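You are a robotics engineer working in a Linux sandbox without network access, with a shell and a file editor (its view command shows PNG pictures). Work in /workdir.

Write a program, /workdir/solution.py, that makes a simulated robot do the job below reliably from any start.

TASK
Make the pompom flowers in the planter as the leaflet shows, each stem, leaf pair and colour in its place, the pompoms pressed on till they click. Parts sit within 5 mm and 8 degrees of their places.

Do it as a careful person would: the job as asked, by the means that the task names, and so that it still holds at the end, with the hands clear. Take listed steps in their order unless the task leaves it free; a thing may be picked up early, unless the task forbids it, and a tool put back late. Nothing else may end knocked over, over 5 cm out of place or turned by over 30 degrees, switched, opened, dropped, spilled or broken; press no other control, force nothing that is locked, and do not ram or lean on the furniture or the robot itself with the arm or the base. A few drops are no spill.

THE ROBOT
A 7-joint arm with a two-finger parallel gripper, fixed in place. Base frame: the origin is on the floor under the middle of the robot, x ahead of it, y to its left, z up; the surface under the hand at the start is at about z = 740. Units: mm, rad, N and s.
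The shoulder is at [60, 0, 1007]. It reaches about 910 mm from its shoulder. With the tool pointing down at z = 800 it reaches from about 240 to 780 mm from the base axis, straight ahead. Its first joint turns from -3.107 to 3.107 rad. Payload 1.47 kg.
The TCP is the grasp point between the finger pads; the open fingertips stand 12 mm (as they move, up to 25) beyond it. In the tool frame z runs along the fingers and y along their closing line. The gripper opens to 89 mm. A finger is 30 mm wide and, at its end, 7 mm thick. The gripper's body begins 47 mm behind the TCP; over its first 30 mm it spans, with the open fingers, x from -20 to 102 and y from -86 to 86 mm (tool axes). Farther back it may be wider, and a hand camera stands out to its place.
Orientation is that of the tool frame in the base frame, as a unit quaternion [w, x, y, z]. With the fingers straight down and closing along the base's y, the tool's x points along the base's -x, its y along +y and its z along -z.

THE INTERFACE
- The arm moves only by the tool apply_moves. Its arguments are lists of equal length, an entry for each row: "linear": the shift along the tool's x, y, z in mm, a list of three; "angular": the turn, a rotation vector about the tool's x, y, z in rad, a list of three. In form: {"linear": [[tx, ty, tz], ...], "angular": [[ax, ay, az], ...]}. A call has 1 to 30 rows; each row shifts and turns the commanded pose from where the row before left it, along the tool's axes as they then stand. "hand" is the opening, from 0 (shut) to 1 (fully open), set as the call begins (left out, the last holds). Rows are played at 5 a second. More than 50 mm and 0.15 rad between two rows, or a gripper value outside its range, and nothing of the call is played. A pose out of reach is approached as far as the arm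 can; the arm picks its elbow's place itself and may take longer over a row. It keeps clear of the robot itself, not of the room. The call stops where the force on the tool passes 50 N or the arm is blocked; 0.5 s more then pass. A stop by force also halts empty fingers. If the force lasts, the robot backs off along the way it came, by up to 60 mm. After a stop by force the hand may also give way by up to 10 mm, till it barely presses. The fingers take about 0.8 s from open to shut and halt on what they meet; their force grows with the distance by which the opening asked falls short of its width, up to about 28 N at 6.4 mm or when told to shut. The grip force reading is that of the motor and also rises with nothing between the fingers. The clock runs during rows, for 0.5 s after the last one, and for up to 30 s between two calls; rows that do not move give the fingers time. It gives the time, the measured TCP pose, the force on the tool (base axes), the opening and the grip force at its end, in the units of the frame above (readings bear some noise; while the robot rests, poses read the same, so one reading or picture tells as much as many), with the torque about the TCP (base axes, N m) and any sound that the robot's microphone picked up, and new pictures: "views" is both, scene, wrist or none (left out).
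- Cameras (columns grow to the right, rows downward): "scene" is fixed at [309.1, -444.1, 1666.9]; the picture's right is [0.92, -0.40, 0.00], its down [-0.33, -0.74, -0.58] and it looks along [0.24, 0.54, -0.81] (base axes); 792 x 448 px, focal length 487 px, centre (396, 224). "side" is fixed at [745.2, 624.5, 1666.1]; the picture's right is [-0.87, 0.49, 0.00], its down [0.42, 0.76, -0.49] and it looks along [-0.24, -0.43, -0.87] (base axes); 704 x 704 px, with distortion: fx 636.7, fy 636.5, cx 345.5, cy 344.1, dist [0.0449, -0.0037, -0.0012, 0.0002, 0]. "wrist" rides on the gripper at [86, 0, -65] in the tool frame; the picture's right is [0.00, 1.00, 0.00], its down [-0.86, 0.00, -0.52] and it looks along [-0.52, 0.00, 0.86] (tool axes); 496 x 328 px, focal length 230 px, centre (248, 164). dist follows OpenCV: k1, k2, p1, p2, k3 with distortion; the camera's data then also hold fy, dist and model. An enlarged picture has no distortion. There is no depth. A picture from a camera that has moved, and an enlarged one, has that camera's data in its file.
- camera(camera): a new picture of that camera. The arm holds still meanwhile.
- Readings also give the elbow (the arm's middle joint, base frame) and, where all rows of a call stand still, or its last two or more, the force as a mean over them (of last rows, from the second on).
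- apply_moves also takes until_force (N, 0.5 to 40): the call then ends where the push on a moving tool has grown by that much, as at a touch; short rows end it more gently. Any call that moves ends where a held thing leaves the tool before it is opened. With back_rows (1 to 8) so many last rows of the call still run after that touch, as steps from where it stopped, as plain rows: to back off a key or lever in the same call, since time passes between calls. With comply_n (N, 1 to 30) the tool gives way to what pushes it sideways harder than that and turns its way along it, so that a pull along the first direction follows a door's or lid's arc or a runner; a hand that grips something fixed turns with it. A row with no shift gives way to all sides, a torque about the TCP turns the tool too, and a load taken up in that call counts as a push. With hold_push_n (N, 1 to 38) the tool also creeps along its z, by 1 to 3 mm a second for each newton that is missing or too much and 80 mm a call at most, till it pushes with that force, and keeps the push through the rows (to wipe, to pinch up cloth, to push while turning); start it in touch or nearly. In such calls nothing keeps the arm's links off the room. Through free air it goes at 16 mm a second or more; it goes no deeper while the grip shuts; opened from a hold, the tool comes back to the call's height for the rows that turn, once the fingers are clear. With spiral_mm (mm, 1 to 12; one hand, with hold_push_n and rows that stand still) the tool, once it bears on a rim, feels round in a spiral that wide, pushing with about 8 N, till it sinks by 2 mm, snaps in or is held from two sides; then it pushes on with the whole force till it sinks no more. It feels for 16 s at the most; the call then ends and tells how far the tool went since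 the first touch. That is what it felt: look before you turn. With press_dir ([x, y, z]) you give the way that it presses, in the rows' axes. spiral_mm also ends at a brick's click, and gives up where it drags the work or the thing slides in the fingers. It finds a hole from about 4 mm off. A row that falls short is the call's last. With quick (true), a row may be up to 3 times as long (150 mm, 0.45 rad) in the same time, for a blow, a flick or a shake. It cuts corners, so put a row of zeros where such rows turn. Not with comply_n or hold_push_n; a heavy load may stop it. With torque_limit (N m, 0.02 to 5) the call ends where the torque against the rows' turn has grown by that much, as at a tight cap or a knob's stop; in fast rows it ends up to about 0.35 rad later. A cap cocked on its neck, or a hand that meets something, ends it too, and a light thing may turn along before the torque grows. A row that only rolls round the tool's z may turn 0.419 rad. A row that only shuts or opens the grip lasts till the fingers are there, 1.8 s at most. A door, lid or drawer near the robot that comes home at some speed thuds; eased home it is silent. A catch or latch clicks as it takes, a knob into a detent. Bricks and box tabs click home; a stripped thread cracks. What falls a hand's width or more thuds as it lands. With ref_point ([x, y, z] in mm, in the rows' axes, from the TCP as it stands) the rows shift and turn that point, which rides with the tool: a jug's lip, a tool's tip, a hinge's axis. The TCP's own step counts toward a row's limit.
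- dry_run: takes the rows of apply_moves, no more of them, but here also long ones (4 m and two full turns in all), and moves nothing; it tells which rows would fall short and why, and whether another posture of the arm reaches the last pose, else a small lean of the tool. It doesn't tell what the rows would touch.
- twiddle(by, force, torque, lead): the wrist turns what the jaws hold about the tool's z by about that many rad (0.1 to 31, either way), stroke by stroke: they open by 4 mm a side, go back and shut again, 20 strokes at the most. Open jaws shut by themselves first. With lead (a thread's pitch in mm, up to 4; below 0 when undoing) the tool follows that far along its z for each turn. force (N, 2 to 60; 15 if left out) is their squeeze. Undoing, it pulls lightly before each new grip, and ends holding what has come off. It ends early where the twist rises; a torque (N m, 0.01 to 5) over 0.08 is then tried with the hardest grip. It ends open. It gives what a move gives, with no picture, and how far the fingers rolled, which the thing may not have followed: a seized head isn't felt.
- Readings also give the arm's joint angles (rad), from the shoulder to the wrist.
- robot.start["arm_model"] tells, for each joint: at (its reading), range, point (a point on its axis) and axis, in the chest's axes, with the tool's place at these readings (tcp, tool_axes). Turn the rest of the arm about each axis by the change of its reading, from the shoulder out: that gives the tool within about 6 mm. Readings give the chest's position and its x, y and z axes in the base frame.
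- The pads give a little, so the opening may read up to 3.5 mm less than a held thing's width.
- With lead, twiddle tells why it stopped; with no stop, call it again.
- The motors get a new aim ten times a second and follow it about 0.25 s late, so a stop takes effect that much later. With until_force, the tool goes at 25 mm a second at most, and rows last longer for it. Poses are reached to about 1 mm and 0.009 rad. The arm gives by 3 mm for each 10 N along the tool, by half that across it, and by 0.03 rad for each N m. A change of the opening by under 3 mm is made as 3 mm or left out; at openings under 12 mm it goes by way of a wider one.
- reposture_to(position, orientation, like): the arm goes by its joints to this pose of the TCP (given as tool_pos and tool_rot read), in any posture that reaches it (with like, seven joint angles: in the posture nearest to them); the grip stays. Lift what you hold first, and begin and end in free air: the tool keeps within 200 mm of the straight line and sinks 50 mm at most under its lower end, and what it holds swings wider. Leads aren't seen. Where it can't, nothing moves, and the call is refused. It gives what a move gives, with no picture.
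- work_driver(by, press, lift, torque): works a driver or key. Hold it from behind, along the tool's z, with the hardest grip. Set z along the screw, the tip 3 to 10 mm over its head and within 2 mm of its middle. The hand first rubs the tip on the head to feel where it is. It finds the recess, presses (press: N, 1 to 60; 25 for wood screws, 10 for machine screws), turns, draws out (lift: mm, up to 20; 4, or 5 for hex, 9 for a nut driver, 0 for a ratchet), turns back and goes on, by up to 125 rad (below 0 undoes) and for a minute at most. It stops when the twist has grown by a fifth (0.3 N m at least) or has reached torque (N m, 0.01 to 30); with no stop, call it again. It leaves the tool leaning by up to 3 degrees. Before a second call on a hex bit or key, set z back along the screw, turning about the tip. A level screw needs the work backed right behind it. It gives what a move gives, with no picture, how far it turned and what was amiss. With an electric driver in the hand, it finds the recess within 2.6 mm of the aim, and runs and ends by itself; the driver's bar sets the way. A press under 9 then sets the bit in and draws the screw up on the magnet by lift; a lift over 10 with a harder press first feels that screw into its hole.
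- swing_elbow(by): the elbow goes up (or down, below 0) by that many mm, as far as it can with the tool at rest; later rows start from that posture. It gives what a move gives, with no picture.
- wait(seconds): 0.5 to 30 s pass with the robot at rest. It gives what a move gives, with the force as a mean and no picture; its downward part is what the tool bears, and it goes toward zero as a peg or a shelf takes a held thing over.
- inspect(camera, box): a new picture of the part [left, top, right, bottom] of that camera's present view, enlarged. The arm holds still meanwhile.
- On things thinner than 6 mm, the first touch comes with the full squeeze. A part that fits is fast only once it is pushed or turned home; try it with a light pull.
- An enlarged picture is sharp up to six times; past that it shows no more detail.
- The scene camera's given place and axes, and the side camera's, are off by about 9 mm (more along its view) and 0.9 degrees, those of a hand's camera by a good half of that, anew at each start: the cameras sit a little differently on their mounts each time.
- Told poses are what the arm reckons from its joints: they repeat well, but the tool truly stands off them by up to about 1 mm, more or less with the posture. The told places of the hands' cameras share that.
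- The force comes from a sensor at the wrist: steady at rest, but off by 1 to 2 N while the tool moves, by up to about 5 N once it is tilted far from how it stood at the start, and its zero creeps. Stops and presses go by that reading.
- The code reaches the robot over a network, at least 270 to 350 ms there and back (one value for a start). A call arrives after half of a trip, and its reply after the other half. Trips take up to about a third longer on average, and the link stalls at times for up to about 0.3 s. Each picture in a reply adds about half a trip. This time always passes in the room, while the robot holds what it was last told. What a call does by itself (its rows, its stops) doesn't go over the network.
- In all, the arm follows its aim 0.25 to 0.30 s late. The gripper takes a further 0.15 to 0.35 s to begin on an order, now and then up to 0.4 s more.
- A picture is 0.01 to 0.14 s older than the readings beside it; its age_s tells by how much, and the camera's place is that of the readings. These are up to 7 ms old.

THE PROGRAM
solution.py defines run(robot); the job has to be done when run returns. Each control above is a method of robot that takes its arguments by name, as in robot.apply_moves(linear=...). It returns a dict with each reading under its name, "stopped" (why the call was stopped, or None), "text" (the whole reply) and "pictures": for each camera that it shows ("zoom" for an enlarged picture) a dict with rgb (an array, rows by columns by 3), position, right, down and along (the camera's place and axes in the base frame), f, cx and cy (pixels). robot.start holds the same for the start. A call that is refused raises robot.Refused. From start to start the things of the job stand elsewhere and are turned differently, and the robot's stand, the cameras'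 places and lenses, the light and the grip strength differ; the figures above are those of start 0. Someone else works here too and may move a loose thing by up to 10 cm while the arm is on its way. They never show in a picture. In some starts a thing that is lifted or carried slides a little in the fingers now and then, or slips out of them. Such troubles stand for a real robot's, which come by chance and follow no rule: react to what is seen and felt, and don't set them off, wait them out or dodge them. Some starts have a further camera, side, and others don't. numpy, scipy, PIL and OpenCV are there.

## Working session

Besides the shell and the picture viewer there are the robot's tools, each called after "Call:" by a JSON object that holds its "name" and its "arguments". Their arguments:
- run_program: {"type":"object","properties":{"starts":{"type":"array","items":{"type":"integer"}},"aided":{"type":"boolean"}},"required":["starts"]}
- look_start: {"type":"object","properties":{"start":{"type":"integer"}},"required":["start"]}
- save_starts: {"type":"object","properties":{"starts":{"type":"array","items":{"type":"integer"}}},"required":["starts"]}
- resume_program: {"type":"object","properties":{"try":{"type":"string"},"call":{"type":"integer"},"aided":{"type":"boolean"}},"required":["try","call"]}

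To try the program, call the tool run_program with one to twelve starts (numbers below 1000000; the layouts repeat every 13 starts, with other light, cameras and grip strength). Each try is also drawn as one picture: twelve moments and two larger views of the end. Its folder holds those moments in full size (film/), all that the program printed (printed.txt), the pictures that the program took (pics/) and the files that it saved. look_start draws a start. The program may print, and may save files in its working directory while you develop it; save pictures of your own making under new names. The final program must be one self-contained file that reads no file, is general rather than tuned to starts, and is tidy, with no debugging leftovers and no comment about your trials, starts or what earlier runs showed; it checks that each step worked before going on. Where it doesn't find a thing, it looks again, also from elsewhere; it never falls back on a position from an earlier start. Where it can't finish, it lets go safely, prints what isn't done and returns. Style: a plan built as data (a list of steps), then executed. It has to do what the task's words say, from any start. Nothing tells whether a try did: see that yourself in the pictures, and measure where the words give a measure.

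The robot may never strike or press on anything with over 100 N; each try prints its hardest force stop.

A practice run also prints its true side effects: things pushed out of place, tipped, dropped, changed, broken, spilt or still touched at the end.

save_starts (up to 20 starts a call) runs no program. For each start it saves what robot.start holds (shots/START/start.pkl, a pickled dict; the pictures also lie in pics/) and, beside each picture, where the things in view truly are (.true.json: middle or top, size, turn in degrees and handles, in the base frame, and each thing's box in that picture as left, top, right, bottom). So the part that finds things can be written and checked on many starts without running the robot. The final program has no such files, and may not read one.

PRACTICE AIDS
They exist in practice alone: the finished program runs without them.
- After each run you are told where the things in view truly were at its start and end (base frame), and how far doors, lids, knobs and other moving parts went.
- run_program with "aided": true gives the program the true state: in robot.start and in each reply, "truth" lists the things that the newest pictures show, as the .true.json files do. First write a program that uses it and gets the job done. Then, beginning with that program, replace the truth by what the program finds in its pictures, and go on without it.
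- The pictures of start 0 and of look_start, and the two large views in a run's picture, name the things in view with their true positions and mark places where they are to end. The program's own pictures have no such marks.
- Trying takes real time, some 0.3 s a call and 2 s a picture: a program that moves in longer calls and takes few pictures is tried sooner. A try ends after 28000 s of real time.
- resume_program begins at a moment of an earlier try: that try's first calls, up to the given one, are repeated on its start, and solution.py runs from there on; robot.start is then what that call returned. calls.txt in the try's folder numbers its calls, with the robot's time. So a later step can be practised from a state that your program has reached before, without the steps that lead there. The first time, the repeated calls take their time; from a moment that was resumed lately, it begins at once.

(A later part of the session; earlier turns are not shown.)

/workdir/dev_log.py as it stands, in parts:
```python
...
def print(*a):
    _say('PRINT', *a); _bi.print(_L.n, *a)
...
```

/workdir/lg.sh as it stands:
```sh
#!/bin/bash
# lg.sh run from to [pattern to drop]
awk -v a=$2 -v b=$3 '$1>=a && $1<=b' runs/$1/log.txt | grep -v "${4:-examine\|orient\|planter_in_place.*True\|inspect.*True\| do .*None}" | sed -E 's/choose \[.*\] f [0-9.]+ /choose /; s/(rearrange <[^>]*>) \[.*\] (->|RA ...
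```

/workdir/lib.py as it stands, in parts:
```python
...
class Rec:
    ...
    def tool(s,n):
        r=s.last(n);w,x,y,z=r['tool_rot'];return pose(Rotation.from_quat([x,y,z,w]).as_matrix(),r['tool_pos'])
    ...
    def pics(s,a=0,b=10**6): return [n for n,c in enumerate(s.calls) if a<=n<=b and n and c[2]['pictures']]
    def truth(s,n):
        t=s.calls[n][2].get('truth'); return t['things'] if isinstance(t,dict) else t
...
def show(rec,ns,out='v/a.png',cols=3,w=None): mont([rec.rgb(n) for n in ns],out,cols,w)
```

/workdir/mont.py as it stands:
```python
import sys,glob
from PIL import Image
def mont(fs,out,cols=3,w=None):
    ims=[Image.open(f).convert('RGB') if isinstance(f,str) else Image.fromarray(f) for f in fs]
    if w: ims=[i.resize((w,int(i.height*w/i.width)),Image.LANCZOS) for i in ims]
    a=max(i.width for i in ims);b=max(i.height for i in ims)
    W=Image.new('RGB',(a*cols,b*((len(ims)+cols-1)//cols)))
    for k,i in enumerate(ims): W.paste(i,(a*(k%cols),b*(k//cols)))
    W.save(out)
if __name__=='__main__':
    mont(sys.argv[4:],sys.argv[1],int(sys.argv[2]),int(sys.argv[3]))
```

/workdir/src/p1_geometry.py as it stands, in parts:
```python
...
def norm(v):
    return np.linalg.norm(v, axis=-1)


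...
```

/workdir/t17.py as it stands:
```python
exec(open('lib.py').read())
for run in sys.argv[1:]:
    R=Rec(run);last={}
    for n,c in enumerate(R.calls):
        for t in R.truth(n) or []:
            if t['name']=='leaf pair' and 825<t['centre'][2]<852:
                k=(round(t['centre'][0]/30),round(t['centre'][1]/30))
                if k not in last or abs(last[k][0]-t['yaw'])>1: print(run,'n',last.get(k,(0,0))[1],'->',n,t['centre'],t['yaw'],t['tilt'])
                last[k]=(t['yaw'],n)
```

```bash
cd /workdir && W=170 ./lg.sh 017_start0 215 560 | head -120
```

```text
 216 473 refit leaf pair share 0.00 moved [0. 0. 0.] turned [0. 0. 0.] <leaf pair [689.8 346.1 756.4] tilt 0.0 yaw 179 err[-18.2 -48.9 0.4] tilt 0 dyaw -1.5>
 216 473 take <leaf pair [689.8 346.1 756.4] tilt 0.0 yaw 179 err[-18.2 -48.9 0.4] tilt 0 dyaw -1.5> <grip w67 o84 cost 1.7 at [-12.3 -0. 25. ] axis [ 26. -0. -97.]> RAIS
 216 473 rearrange <leaf pair [689.8 346.1 756.4] tilt 0.0 yaw 179 err[-18.2 -48.9 0.4] tilt 0 dyaw -1.5> RAISED Trouble("the leaf pair isn't where it was")
 216 473 do leaf pair@-2 RAISED Trouble("the leaf pair isn't where it was")
 216 473 PRINT leaf pair at hole 1: the leaf pair isn't where it was
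 219 481 recover leaf pair@-2 -> None (from 216)
 240 532 inspect leaf pair@-2 [V236 V238 V240] -> False (from 240)
 246 546 inspect leaf pair@-2 [V242 V244 V246] -> False (from 246)
 259 575 survey -> None (from 219, cpu 8.0)
 265 589 locate leaf pair -> <leaf pair [531.2 478.6 756.4] tilt 0.0 yaw -115 err[-0.8 1.6 0.4] tilt 0 dyaw -0.3> (from 259)
 265 589 choose -> <grip w17 o34 cost 0.7 at [-7. 0. 27.] axis [ -0. 0. -100.]> (from 265)
 270 604 refit leaf pair share 1.00 moved [-0.4 -0.4 0. ] turned [-0. 0. 0.3] <leaf pair [530.9 478.1 756.5] tilt 0.0 yaw -115 err[-1.1 1.1 0.5] tilt 0 dyaw 0.0>
 276 614 take <leaf pair [530.9 478.1 756.5] tilt 0.0 yaw -115 err[ -0.1 0.1 -49.5] tilt 0 dyaw 1.0> <grip w17 o34 cost 0.7 at [-7. 0. 27.] axis [ -0. 0. -100.]> -> None 
 280 622 refit leaf pair share 0.87 moved [0. 1.1 0.6] turned [-0.3 -0.6 -0.3] <leaf pair [459.6 191.8 939.7] tilt 0.7 yaw 157 err[0.6 0.8 0.7] tilt 0 dyaw 0.3>
 280 622 refit medium stem share 0.73 moved [-0.3 0.9 -0. ] turned [-0.4 -0.3 -0. ] <medium stem [460. 191.5 827.1] tilt 0.5 err[-0. 0.5 0.1] tilt 0>
 280 622 aim leaf pair@-2 V280 -> [[459.7 191.9 888.3] [-0. 0. 1.]] (from 280)
 285 636 lower [459.7 191.9 888.3] [-0. 0. 1.] 63.30 -> 63.42 (from 280)
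 289 643 refit leaf pair share 0.99 moved [-1.2 1.8 -0.1] turned [-0.3 -0.5 -0.1] <leaf pair [459.2 192.3 834.8] tilt 0.6 yaw -23 err[0.2 1.3 0.8] tilt 0 dyaw 0.2>
 295 658 locate leaf pair -> <leaf pair [707.8 395.5 756.4] tilt 0.0 yaw -179 err[-0.2 0.5 0.4] tilt 0 dyaw 1.0> (from 289, cpu 1.1)
 295 658 choose -> <grip w17 o34 cost 4.3 at [10.5 -0. 30.1] axis [-50. -0. -87.]> (from 295)
 300 672 refit leaf pair share 1.00 moved [ 0.8 -0.1 0.1] turned [ 0. -0.1 -0.7] <leaf pair [708.5 395.3 756.5] tilt 0.1 yaw -180 err[0.5 0.3 0.5] tilt 0 dyaw 0.3>
 306 683 take <leaf pair [708.5 395.3 756.5] tilt 0.1 yaw -180 err[ 0.5 0.3 -49.5] tilt 0 dyaw 0.3> <grip w17 o34 cost 4.3 at [10.5 -0. 30.1] axis [-50. -0. -87.]> -> Non
 311 695 refit leaf pair share 0.49 moved [0.1 1.2 1.1] turned [ 0.2 0.3 -0. ] <leaf pair [592.3 -17.9 939.6] tilt 0.4 yaw -23 err[0.3 1.1 0.6] tilt 0 dyaw 0.3>
 311 695 refit leaf pair share 0.50 moved [-0.3 1.4 1. ] turned [ 0.7 1.4 -0.1] <leaf pair [591.9 -17.7 939.5] tilt 1.6 yaw -23 err[-0.1 1.3 0.5] tilt 0 dyaw 0.2>
 311 695 refit medium stem share 0.96 moved [-0.4 1.3 -0. ] turned [-0.1 -0.2 0. ] <medium stem [592.7 -17.6 827.1] tilt 0.2 err[0.7 1.4 0.1] tilt 0>
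 311 695 aim leaf pair@2 V311 -> [[592.4 -17.6 888.3] [-0. 0. 1.]] (from 311)
 316 709 lower [592.4 -17.6 888.3] [-0. 0. 1.] 63.30 -> 62.92 (from 311)
 320 717 refit leaf pair share 0.86 moved [-0.5 1.5 0. ] turned [0.1 0.2 0. ] <leaf pair [592.6 -17.4 834.9] tilt 0.3 yaw -23 err[0.6 1.6 0.9] tilt 0 dyaw 0.4>
 327 735 locate leaf pair -> <leaf pair [663.6 453. 756.4] tilt 0.0 yaw 55 err[-0.4 1. 0.4] tilt 0 dyaw 0.3> (from 320)
 327 735 choose -> <grip w17 o34 cost 2.7 at [10.5 0. 30.1] axis [-50. 0. -87.]> (from 327)
 333 754 refit leaf pair share 1.00 moved [ 0.5 -0.4 0. ] turned [ 0.1 -0. -0.4] <leaf pair [664.2 452.6 756.5] tilt 0.1 yaw 55 err[0.2 0.6 0.5] tilt 0 dyaw -0.1>
 339 765 take <leaf pair [664.2 452.6 756.5] tilt 0.1 yaw 55 err[ 0.2 0.6 -49.5] tilt 0 dyaw -0.1> <grip w17 o34 cost 2.7 at [10.5 0. 30.1] axis [-50. 0. -87.]> -> None (
 343 773 refit leaf pair share 0.66 moved [-0.5 0.2 0.6] turned [-0.2 0. 0. ] <leaf pair [493.6 137.9 971.8] tilt 0.2 yaw 87 err[-0.4 0.9 -0.2] tilt 0 dyaw 0.4>
 343 773 refit long stem share 0.90 moved [-0.6 1.2 -0.1] turned [-0.4 0.1 -0. ] <long stem [492.9 139.4 843.6] tilt 0.4 err[-0.1 0.4 0.6] tilt 0>
 343 773 aim leaf pair@-1 V343 -> [[493. 139.9 921.2] [0. 0. 1.]] (from 343)
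 348 788 lower [493. 139.9 921.2] [0. 0. 1.] 83.30 -> 83.31 (from 343)
 352 797 refit leaf pair share 0.86 moved [-0.3 0.7 0.3] turned [0.1 0.4 0.1] <leaf pair [493.3 138.9 848.2] tilt 0.4 yaw -93 err[ 0.3 -0.1 0.2] tilt 0 dyaw 0.4>
 356 808 locate leaf pair -> <leaf pair [742.7 451.1 756.4] tilt 0.0 yaw -173 err[0.7 1.1 0.4] tilt 0 dyaw -0.2> (from 352)
 356 808 choose -> <grip w17 o34 cost 2.7 at [10.5 -0. 30.1] axis [-50. -0. -87.]> (from 356)
 361 824 refit leaf pair share 1.00 moved [-0.4 -0.5 0. ] turned [ 0. -0.1 0.1] <leaf pair [742.4 450.6 756.5] tilt 0.1 yaw -173 err[0.4 0.6 0.5] tilt 0 dyaw -0.1>
 367 835 take <leaf pair [742.4 450.6 756.5] tilt 0.1 yaw -173 err[ -0.6 -0.4 -50.5] tilt 0 dyaw -0.1> <grip w17 o34 cost 2.7 at [10.5 -0. 30.1] axis [-50. -0. -87.]> -> 
 371 843 refit leaf pair share 0.97 moved [-0.5 -0. 0.2] turned [0.4 0. 0.1] <leaf pair [559.6 33.9 972.2] tilt 0.4 yaw 87 err[-0.4 -0.1 0.2] tilt 0 dyaw 0.2>
 371 843 refit long stem share 0.99 moved [-1.5 0.6 -0.1] turned [-0.5 -0. 0. ] <long stem [558.4 34. 843.6] tilt 0.5 err[-0.6 -0. 0.6] tilt 0>
 371 843 aim leaf pair@1 V371 -> [[558.4 34.7 921.2] [-0. 0. 1.]] (from 371)
 376 858 lower [558.4 34.7 921.2] [-0. 0. 1.] 83.30 -> 83.73 (from 371)
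 380 867 refit leaf pair share 0.87 moved [-1.4 1.7 0.1] turned [-0.9 0.2 -0.2] <leaf pair [558.5 35.1 848. ] tilt 1.0 yaw -93 err[-0.5 1.1 0. ] tilt 1 dyaw 0.2>
 386 878 locate blue pompom -> <blue pompom [ 569.7 -256. 765.5] tilt 0.0 err[-0.3 1. -0.5] tilt 0> (from 380)
 386 878 choose -> <grip w40 o58 cost 0.7 at [ 0. 0. 26.8] axis [ 0. -0. -100.]> (from 386)
 391 892 refit blue pompom share 1.00 moved [-0.9 0.2 0.1] turned [ 0. -0. 0.] <blue pompom [ 568.9 -255.7 765.6] tilt 0.0 err[-1.1 1.3 -0.4] tilt 0>
 397 904 take <blue pompom [ 568.9 -255.7 765.6] tilt 0.0 err[ -1.1 1.3 -50.4] tilt 0> <grip w40 o58 cost 0.7 at [ 0. 0. 26.8] axis [ 0. -0. -100.]> -> None (from 386)
 402 914 refit blue pompom share 1.00 moved [0.3 0.5 0.1] turned [-0. 0. -0.] <blue pompom [527. 87.1 915.1] tilt 0.3 err[-2. 1.1 -0.9] tilt 0>
 402 914 refit short stem share 0.76 moved [-0.6 1.1 -0. ] turned [-0.3 -0.4 -0. ] <short stem [526.1 86.9 810.6] tilt 0.5 err[0.1 0.9 0.6] tilt 0>
 402 914 aim blue pompom@0 V402 -> [[525.8 87.2 855.3] [-0. 0. 1.]] (from 402)
 406 921 ! [527. 87.8 881. ] F [0.8, -0.2, 0.9] op 39.9 touch
 406 921 lower [525.8 87.2 855.3] [-0. 0. 1.] 13.70 -> 0.75 (from 402)
 410 926 refit blue pompom share 1.00 moved [0.2 0.5 0.1] turned [-0. 0. -0.] <blue pompom [527. 86.7 915.9] tilt 0.2 err[-2. 0.7 -0.1] tilt 0>
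 410 926 refit short stem share 0.72 moved [-0.5 1.1 -0. ] turned [-0.5 -0.4 -0. ] <short stem [526.2 87. 810.6] tilt 0.7 err[0.2 1. 0.6] tilt 0>
 410 926 aim blue pompom@0 V410 -> [[525.9 87.4 855.3] [-0. 0. 1.]] (from 410)
 414 933 ! [527. 87.2 881.1] F [0.6, -0.1, 1.0] op 39.9 touch
 414 933 lower [525.9 87.4 855.3] [-0. 0. 1.] 13.70 -> 0.44 (from 410)
 418 938 refit blue pompom share 1.00 moved [0.2 0.7 0.3] turned [-0. 0. -0.] <blue pompom [527. 85.9 915.2] tilt 0.3 err[-2. 0.9 -0.8] tilt 0>
 418 938 refit short stem share 0.78 moved [-0.4 1.1 -0. ] turned [-0.4 -0.2 0. ] <short stem [526.3 86.9 810.6] tilt 0.5 err[0.3 0.9 0.6] tilt 0>
 418 938 aim blue pompom@0 V418 -> [[526.1 87.3 855.3] [-0. 0. 1.]] (from 418)
 422 944 ! [528.7 86.5 880.8] F [0.6, -0.1, 0.5] op 39.9 touch
 422 944 lower [527.7 87. 855.3] [-0. 0. 1.] 13.70 -> 0.60 (from 418)
 426 949 refit blue pompom share 1.00 moved [0.3 0.8 0.1] turned [-0. 0. -0.] <blue pompom [527.2 85.8 915.4] tilt 0.3 err[-1.8 0.8 -0.6] tilt 0>
 426 949 refit short stem share 0.78 moved [-0.3 1.3 -0. ] turned [-0.4 -0.3 -0. ] <short stem [526.4 87.1 810.6] tilt 0.5 err[0.4 1.1 0.6] tilt 0>
 426 949 aim blue pompom@0 V426 -> [[526.2 87.4 855.3] [-0. 0. 1.]] (from 426)
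 430 957 lower [524.6 87.6 855.3] [-0. 0. 1.] 13.70 -> 12.23 (from 426)
 434 962 refit blue pompom share 1.00 moved [-1.7 1.9 1.3] turned [-0. -0. -0.] <blue pompom [525. 87.7 862.9] tilt 0.0 err[-1. 1.7 -1.1] tilt 0>
 441 976 ! [525.9 88.4 907.1] F [0.4, -0.3, 1.4] op 0.0 touch: snap
 443 980 refit blue pompom share 1.00 moved [-1.7 1.5 0.2] turned [-0. -0. 0.] <blue pompom [525. 87.3 861.8] tilt 0.0 err[-1. 1.3 -0.2] tilt 0>
 443 980 press blue pompom@0 -> None (from 434)
 449 991 locate yellow pompom -> <yellow pompom [ 627.8 -301.4 766.1] tilt 0.0 err[-0.2 0.6 0.1] tilt 0> (from 443)
 449 991 choose -> <grip w40 o58 cost 0.7 at [ 0. 0. 26.8] axis [ 0. -0. -100.]> (from 449)
 454 1007 refit yellow pompom share 1.00 moved [-0.7 0. 0. ] turned [-0. -0. 0.] <yellow pompom [ 627.1 -301.4 766.1] tilt 0.0 err[-0.9 0.6 0.1] tilt 0>
 460 1018 take <yellow pompom [ 627.1 -301.4 766.1] tilt 0.0 err[ -0.9 0.6 -49.9] tilt 1> <grip w40 o58 cost 0.7 at [ 0. 0. 26.8] axis [ 0. -0. -100.]> -> None (from 449)
 464 1027 refit yellow pompom share 1.00 moved [-0.2 0.7 0.2] turned [-0. -0. -0.] <yellow pompom [460.3 191.7 949. ] tilt 0.2 err[-0.7 0.7 0. ] tilt 1>
 464 1027 refit medium stem share 0.48 moved [-0.6 1.5 -0. ] turned [-0.3 -0.4 -0. ] <medium stem [459.7 192. 827.1] tilt 0.5 err[-0.3 1. 0.1] tilt 0>
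 464 1027 aim yellow pompom@-2 V464 -> None (from 464)
 470 1034 find_planter_again -> None (from 464)
 474 1040 refit yellow pompom share 1.00 moved [-0.3 0.5 0.4] turned [-0. -0. -0.] <yellow pompom [458.9 191.3 949.1] tilt 0.2 err[-1.1 0.3 0.1] tilt 1>
 474 1040 refit medium stem share 0.45 moved [-0. 0.1 -0. ] turned [-0.2 0. -0. ] <medium stem [458.8 191.9 827.1] tilt 0.2 err[-1.2 0.9 0.1] tilt 0>
 474 1040 aim yellow pompom@-2 V474 -> None (from 474)
 480 1048 find_planter_again -> None (from 474)
 484 1054 refit yellow pompom share 1.00 moved [-0.2 0.6 0.3] turned [-0. -0. -0.] <yellow pompom [457.9 190.8 948. ] tilt 0.2 err[-1.1 0.8 -0. ] tilt 1>
 484 1054 refit medium stem share 0.45 moved [ 0.8 1.1 -0. ] turned [-0.2 0.5 0. ] <medium stem [458.2 192. 827.1] tilt 0.6 err[-1.8 1. 0.1] tilt 0>
 484 1054 aim yellow pompom@-2 V484 -> None (from 484)
 490 1061 find_planter_again -> None (from 484)
 494 1068 refit yellow pompom share 1.00 moved [-0.3 0.6 0.5] turned [-0. -0. -0.] <yellow pompom [459. 192. 948.1] tilt 0.2 err[-1. 1. 0.1] tilt 1>
 494 1068 refit medium stem share 0.44 moved [-0.1 -0. -0. ] turned [-0.2 -0. -0. ] <medium stem [458.8 191.8 827.1] tilt 0.2 err[-1.2 0.8 0.1] tilt 0>
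 494 1068 aim yellow pompom@-2 V494 -> None (from 494)
 500 1075 find_planter_again -> None (from 494)
 504 1082 refit yellow pompom share 1.00 moved [-0.2 0.9 0.2] turned [-0. -0. 0.] <yellow pompom [458.7 192.4 948.3] tilt 0.2 err[-1.3 0.4 0.3] tilt 1>
 504 1082 refit medium stem share 0.45 moved [ 0.2 0.2 -0. ] turned [-0.2 0.2 0. ] <medium stem [459. 192.2 827.1] tilt 0.3 err[-1. 1.2 0.1] tilt 0>
 504 1082 aim yellow pompom@-2 V504 -> None (from 504)
 510 1088 find_planter_again -> None (from 504)
 510 1088 do yellow pompom@-2 RAISED Trouble("the yellow pompom can't be lined up with its place")
 510 1088 PRINT yellow pompom at hole 1: the yellow pompom can't be lined up with its place
 514 1107 ! [331.6 384.9 767.4] F [0.6, -0.2, 0.3] op 41.2 touch
 517 1113 lay_down -> None (from 511)
 517 1113 recover yellow pompom@-2 -> None (from 510)
 535 1157 inspect yellow pompom@-2 [V531 V533 V535] -> False (from 535)
 541 1168 inspect yellow pompom@-2 [V537 V539 V541] -> False (from 541)
 541 1168 survey -> None (from 517, cpu 3.9)
```

View /workdir/runs/017_start3/film.png

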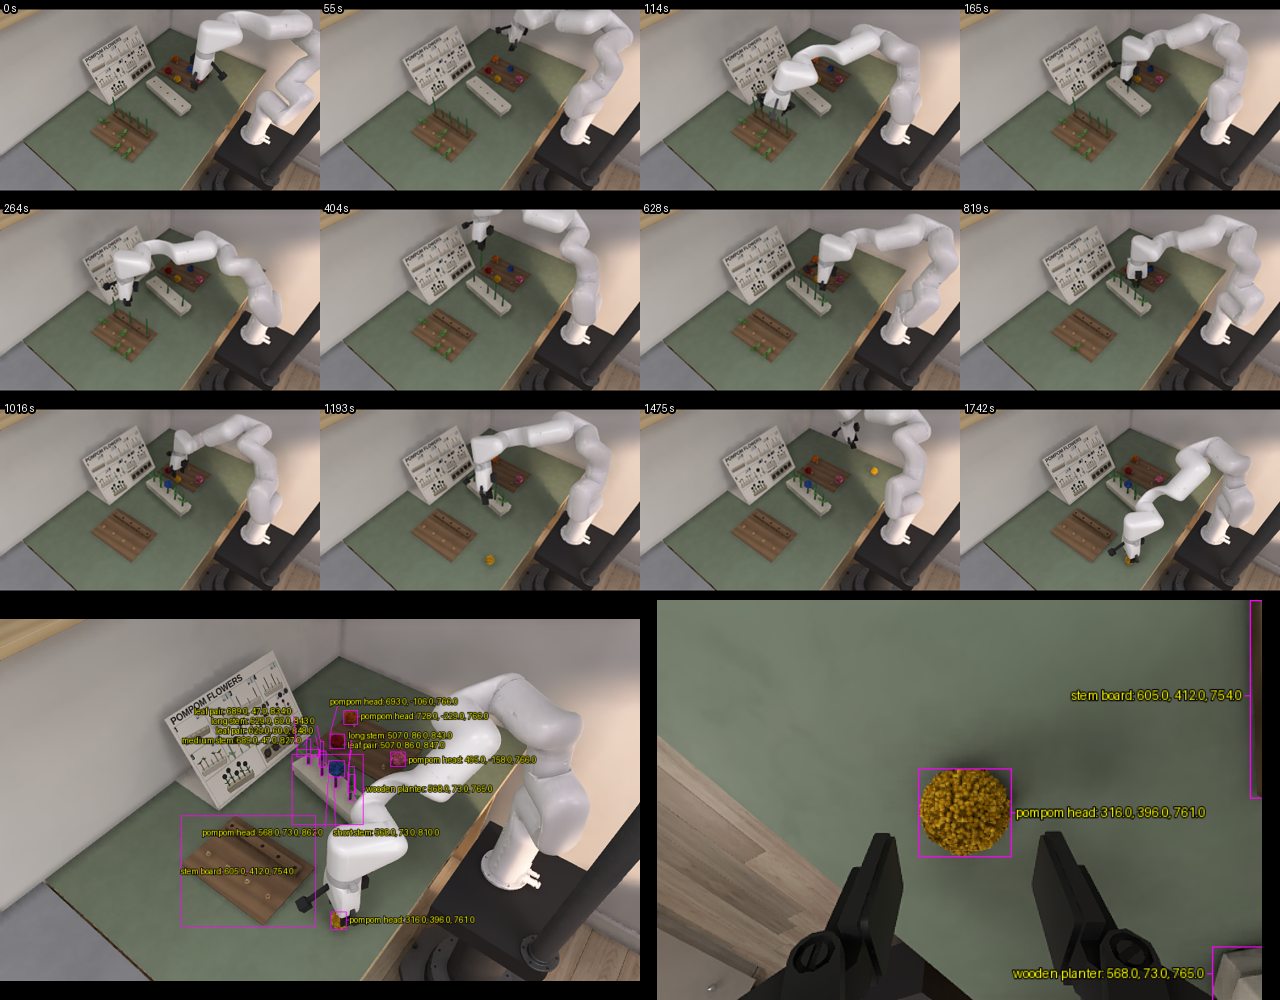

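```bash
cd /workdir && ls runs/003_start0/pics runs/004_start1/pics runs/002_start0/pics; python - <<'E'
exec(open('lib.py').read())
R=Rec('017_start0'); P=[n for n in R.pics() if R.calls[n][0]=='inspect'][:6]; print(P); show(R,P,cols=3,w=660)
E
```

```text
runs/002_start0/pics:
000_scene.json
000_scene.png
000_side.json
000_side.png
000_wrist.json
000_wrist.png
001_zoom.json
001_zoom.png
002_zoom.json
002_zoom.png
003_zoom.json
003_zoom.png
004_zoom.json
004_zoom.png
005_wrist.json
005_wrist.png
006_zoom.json
006_zoom.png
008_wrist.json
008_wrist.png
009_zoom.json
009_zoom.png

runs/003_start0/pics:
000_scene.json
000_scene.png
000_side.json
000_side.png
000_wrist.json
000_wrist.png
001_wrist.json
001_wrist.png
002_zoom.json
002_zoom.png
003_zoom.json
003_zoom.png
004_zoom.json
004_zoom.png
005_zoom.json
005_zoom.png
007_zoom.json
007_zoom.png
008_zoom.json
008_zoom.png
009_zoom.json
009_zoom.png
010_zoom.json
010_zoom.png
011_zoom.json
011_zoom.png
012_zoom.json
012_zoom.png

runs/004_start1/pics:
000_scene.json
000_scene.png
000_side.json
000_side.png
000_wrist.json
000_wrist.png
001_wrist.json
001_wrist.png
003_zoom.json
003_zoom.png
[13, 15, 17, 19, 21, 23]
```

View /workdir/v/a.png

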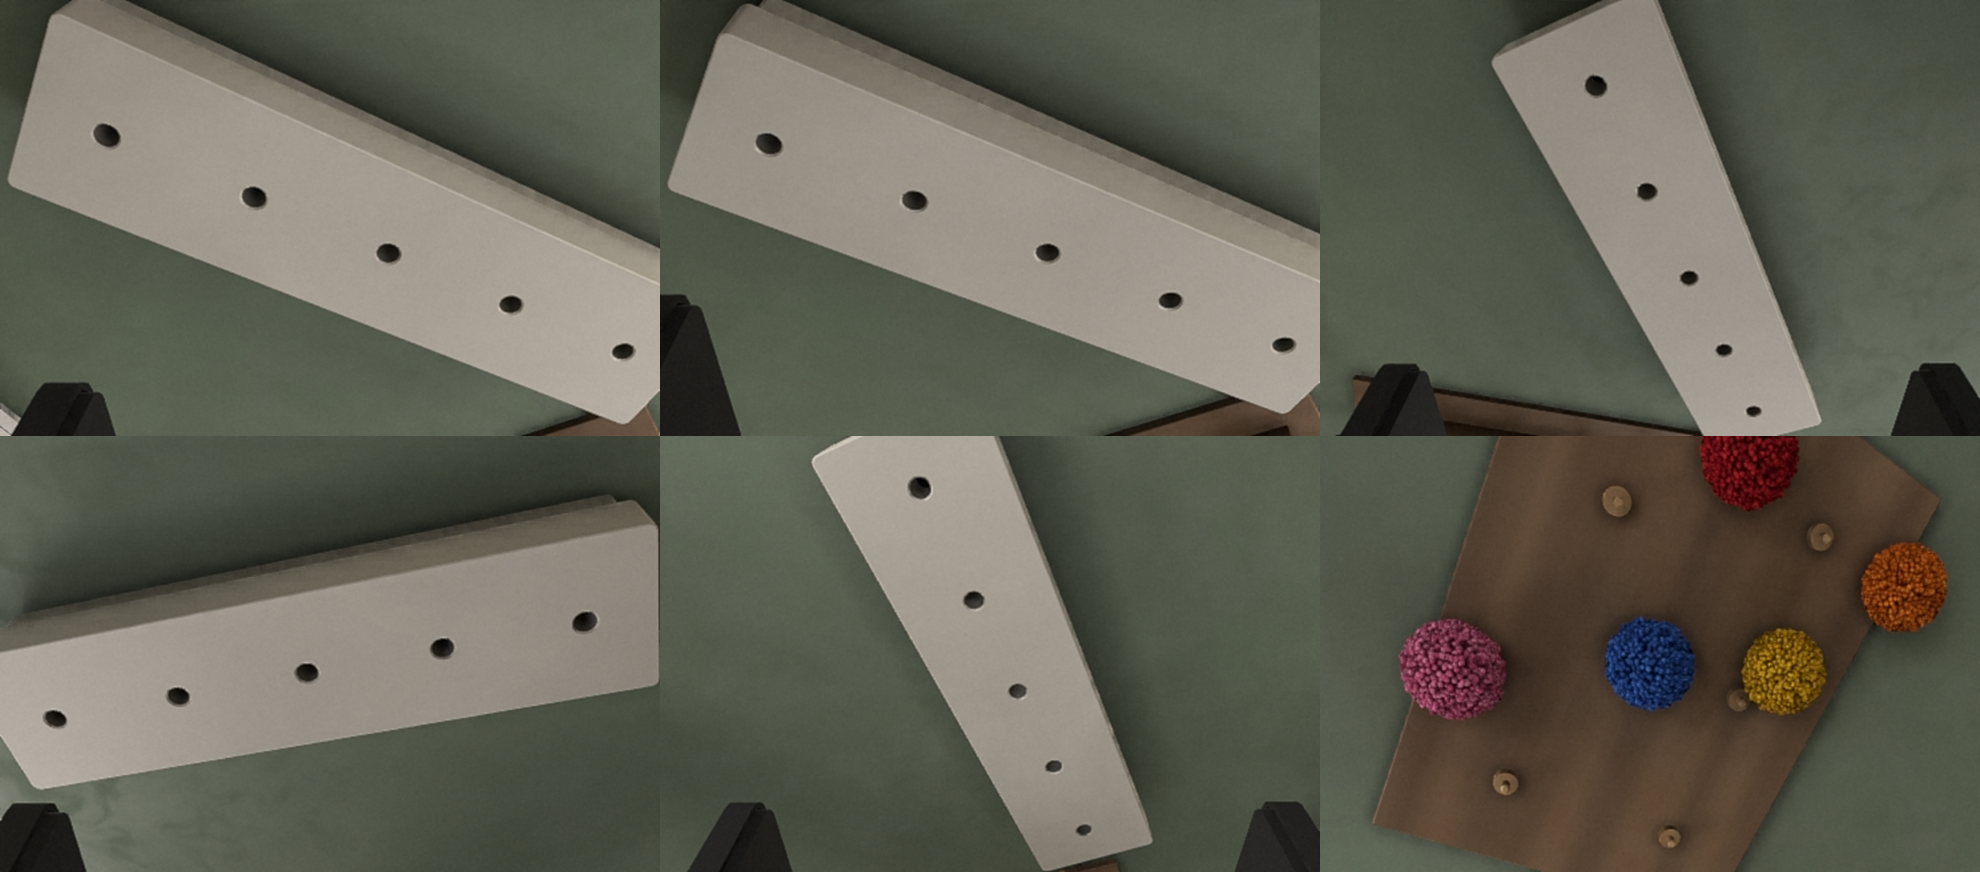

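```bash
cd /workdir && python mont.py v/b.png 3 660 runs/003_start0/pics/00[2-9]_zoom.png runs/003_start0/pics/01[0-1]_zoom.png
```

```text
(no output)
```

View /workdir/v/b.png

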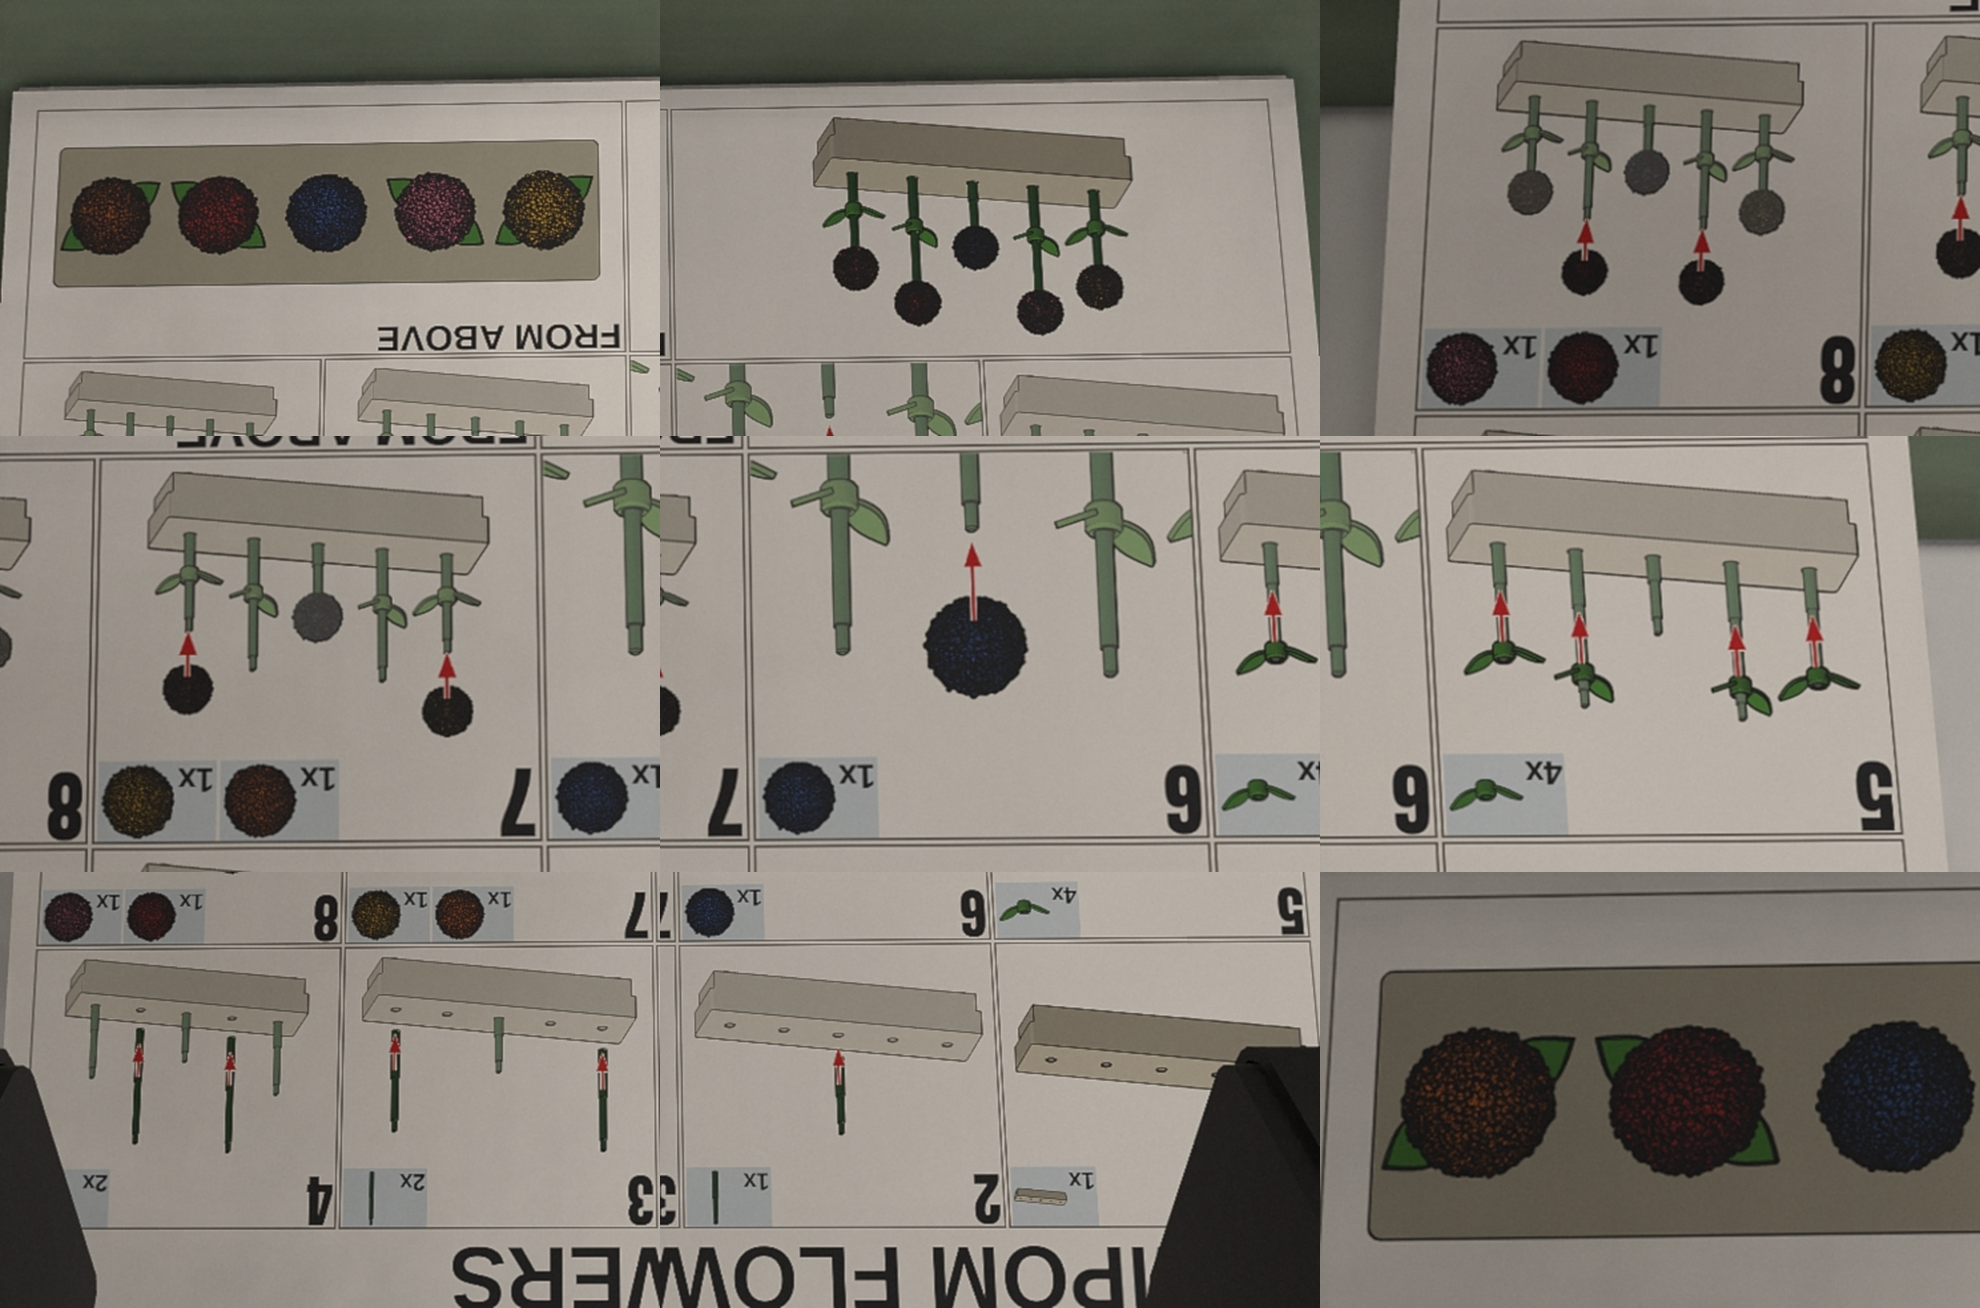

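```bash
cd /workdir && python t17.py 017_start3; grep -n "leaf" runs/017_start3/log.txt | grep "lower\|choose\|inspect\|take" | cut -c1-200 | head -30; python - <<'E'
exec(open('lib.py').read())
R=Rec('017_start3')
for n,c in enumerate(R.calls):
    if 'hand' in c[1] and abs(c[1]['hand']*89-30.8)<.1:
        for k in range(n-2,n+4):
            r=R.calls[k][2]; print(k,R.calls[k][0],r.get('tool_pos'),r.get('wrist_force'),r.get('wrist_torque'),r.get('opening'),[(t['centre'],t['yaw'],t['tilt']) for t in (R.truth(k) or []) if t['name']=='leaf pair' and norm(np.array(t['centre'])-R.tool(k)[:3,3])<70])
        print()
E
```

```text
017_start3 n 0 -> 285 [447.0, 99.0, 834.0] 22.0 0
017_start3 n 285 -> 286 [447.0, 99.0, 834.0] 15.0 1
017_start3 n 0 -> 315 [689.0, 46.0, 836.0] 22.0 1
017_start3 n 315 -> 316 [689.0, 47.0, 834.0] 27.0 1
017_start3 n 316 -> 317 [689.0, 47.0, 834.0] 32.0 1
017_start3 n 0 -> 368 [507.0, 86.0, 847.0] 131.0 1
017_start3 n 0 -> 398 [629.0, 60.0, 848.0] -47.0 0
76: 212   455 take <leaf pair [600.5 424.2 756.4] tilt 0.0 yaw -94 err[59.5 13.2  0.4] tilt 0 dyaw -1.1> <grip w17 o34 cost 0.9 at [-7. -0. 27.] axis [   0.   -0. -100.]> RAISED Trouble("the leaf pair
80: 235   512 inspect leaf pair@-2 [V231 V233 V235] -> False (from 235, cpu 0.7)
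81: 241   524 inspect leaf pair@-2 [V237 V239 V241] -> False (from 241, cpu 0.7)
95: 276   601 take <leaf pair [540.2 410.3 756.5] tilt 0.1 yaw -93 err[  0.2  -0.7 -49.5] tilt 0 dyaw 0.6> <grip w17 o34 cost 0.7 at [-7.  0. 27.] axis [  -0.    0. -100.]> -> None (from 265, cpu 0.1)
102: 289   628 inspect leaf pair@-2 [V289] -> True (from 289, cpu 0.0)
108: 306   668 take <leaf pair [505.2 495.  756.5] tilt 0.1 yaw -89 err[  0.2  -1.  -49.5] tilt 1 dyaw 1.0> <grip w17 o34 cost 0.7 at [-7.  0. 27.] axis [  -0.    0. -100.]> -> None (from 295, cpu 0.1
115: 319   698 inspect leaf pair@2 [V319] -> True (from 319, cpu 0.0)
122: 335   737 take <leaf pair [736.9 424.1 756.5] tilt 0.0 yaw -155 err[ -1.1  -0.9 -48.5] tilt 0 dyaw 0.2> <grip w17 o34 cost 1.5 at [-10.5   0.   30.1] axis [ 50.   0. -87.]> -> None (from 324, cpu
130: 358   802 take <leaf pair [314.2 394.9 750.5] tilt 0.0 yaw 60 err[ -0.8  -1.1 -49.5] tilt 0 dyaw -0.8> <grip w17 o34 cost 0.7 at [-7. -0. 27.] axis [   0.   -0. -100.]> -> None (from 347, cpu 0.1
137: 371   831 inspect leaf pair@-1 [V371] -> True (from 371, cpu 0.0)
143: 389   878 take <leaf pair [572.7 508.8 756.4] tilt 0.1 yaw -101 err[ -0.3  -1.2 -49.6] tilt 0 dyaw 0.1> <grip w17 o34 cost 2.6 at [10.5 -0.  30.1] axis [-50.  -0. -87.]> -> None (from 377, cpu 0.
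151: 402   909 inspect leaf pair@1 [V402] -> True (from 402, cpu 0.0)
211: 539  1178 inspect leaf pair@1 [V529 V531 V533] -> True (from 539, cpu 0.1)
212: 539  1178 inspect leaf pair@-1 [V529 V531 V533] -> True (from 539, cpu 0.1)
213: 539  1178 inspect leaf pair@2 [V529 V531 V533] -> True (from 539, cpu 0.1)
214: 539  1178 inspect leaf pair@-2 [V529 V531 V533] -> True (from 539, cpu 0.1)
255: 658  1454 inspect leaf pair@1 [V648 V650 V652] -> True (from 658, cpu 0.1)
256: 658  1454 inspect leaf pair@-1 [V648 V650 V652] -> True (from 658, cpu 0.1)
257: 658  1454 inspect leaf pair@2 [V648 V650 V652] -> True (from 658, cpu 0.1)
258: 658  1454 inspect leaf pair@-2 [V648 V650 V652] -> True (from 658, cpu 0.1)
284 apply_moves [453.3, 101.8, 883.4] [0.5, -0.3, 0.4] [0.04, 0.07, 0.0] 16.7 [([447.0, 99.0, 866.0], 22.0, 1)]
285 apply_moves [453.4, 101.4, 851.7] [0.3, -0.3, 1.3] [0.06, 0.05, 0.01] 16.7 [([447.0, 99.0, 834.0], 22.0, 0)]
286 apply_moves [453.4, 101.4, 851.7] [0.2, -0.3, 0.6] [0.04, 0.03, 0.01] 31.3 [([447.0, 99.0, 834.0], 15.0, 1)]
287 apply_moves [453.4, 101.4, 851.7] [0.3, -0.3, 0.7] [0.05, 0.04, 0.01] 31.3 [([447.0, 99.0, 834.0], 15.0, 1)]
288 apply_moves [453.1, 101.6, 959.6] [0.4, -0.3, 0.3] [0.04, 0.05, -0.01] 31.3 []
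289 inspect None None None None []

314 apply_moves [694.5, 48.4, 884.1] [0.1, -0.2, 0.5] [0.02, 0.01, 0.0] 16.7 [([689.0, 47.0, 868.0], 22.0, 1)]
315 apply_moves [694.6, 48.1, 852.3] [0.2, 0.0, 0.3] [0.0, 0.04, 0.0] 16.7 [([689.0, 46.0, 836.0], 22.0, 1)]
316 apply_moves [694.7, 47.9, 852.6] [0.2, 0.0, 0.3] [0.0, 0.04, 0.0] 31.3 [([689.0, 47.0, 834.0], 27.0, 1)]
317 apply_moves [694.7, 47.9, 852.6] [0.2, 0.0, 0.4] [0.0, 0.03, 0.0] 31.3 [([689.0, 47.0, 834.0], 32.0, 1)]
318 apply_moves [694.5, 48.0, 960.2] [0.2, -0.1, 0.1] [0.01, 0.02, 0.0] 31.3 []
319 inspect None None None None []

337 apply_moves [313.1, 393.1, 787.6] [0.1, -0.3, 0.0] [0.04, 0.02, 0.01] 16.7 [([315.0, 397.0, 766.0], -120.0, 8)]
338 apply_moves [313.4, 392.5, 773.2] [0.2, -0.3, 0.5] [-0.01, 0.0, 0.0] 16.7 [([316.0, 397.0, 751.0], -120.0, 8)]
339 apply_moves [313.3, 392.6, 773.1] [0.2, 0.0, -0.2] [0.0, 0.01, 0.01] 30.9 [([315.0, 396.0, 750.0], -120.0, 0)]
340 apply_moves [313.3, 392.6, 773.2] [0.2, 0.0, -0.1] [0.0, 0.01, 0.01] 30.9 [([315.0, 396.0, 750.0], -120.0, 0)]
341 apply_moves [312.3, 392.0, 822.6] [0.1, -0.2, -0.1] [0.04, 0.01, 0.02] 30.9 []
342 apply_moves [116.9, 442.3, 989.5] [0.4, -0.3, 0.1] [0.05, 0.05, 0.0] 30.9 []

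366 apply_moves [512.0, 80.7, 915.8] [0.2, -0.2, 0.3] [0.03, 0.04, 0.0] 16.7 [([508.0, 86.0, 900.0], 133.0, 0)]
367 apply_moves [511.8, 80.7, 884.1] [0.3, -0.2, 0.2] [0.03, 0.05, 0.0] 16.7 [([508.0, 86.0, 868.0], 133.0, 0)]
368 apply_moves [511.9, 80.7, 884.3] [0.3, -0.2, 0.1] [0.03, 0.04, 0.0] 31.3 [([507.0, 86.0, 847.0], 131.0, 1)]
369 apply_moves [511.9, 80.7, 884.3] [0.2, -0.1, 0.2] [0.02, 0.03, 0.0] 31.3 [([507.0, 86.0, 847.0], 131.0, 1)]
370 apply_moves [511.1, 81.3, 994.0] [0.1, -0.3, 0.1] [0.05, 0.02, -0.01] 31.3 []
371 inspect None None None None []

397 apply_moves [632.5, 54.8, 909.9] [0.4, 0.1, 0.0] [-0.02, 0.04, 0.02] 16.7 [([628.0, 60.0, 889.0], -47.0, 0)]
398 apply_moves [633.2, 55.0, 869.1] [0.3, 0.2, 0.0] [-0.02, 0.03, 0.02] 16.7 [([629.0, 60.0, 848.0], -47.0, 0), ([689.0, 47.0, 834.0], 32.0, 1)]
399 apply_moves [633.2, 55.0, 869.3] [0.2, 0.1, 0.1] [-0.01, 0.02, 0.01] 30.9 [([629.0, 60.0, 848.0], -47.0, 0), ([689.0, 47.0, 834.0], 32.0, 1)]
400 apply_moves [633.2, 55.0, 869.3] [0.2, 0.1, 0.0] [-0.01, 0.02, 0.01] 30.9 [([629.0, 60.0, 848.0], -47.0, 0), ([689.0, 47.0, 834.0], 32.0, 1)]
401 apply_moves [632.6, 54.6, 998.9] [0.2, 0.2, -0.3] [0.0, 0.04, 0.01] 30.9 []
402 inspect None None None None []
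```

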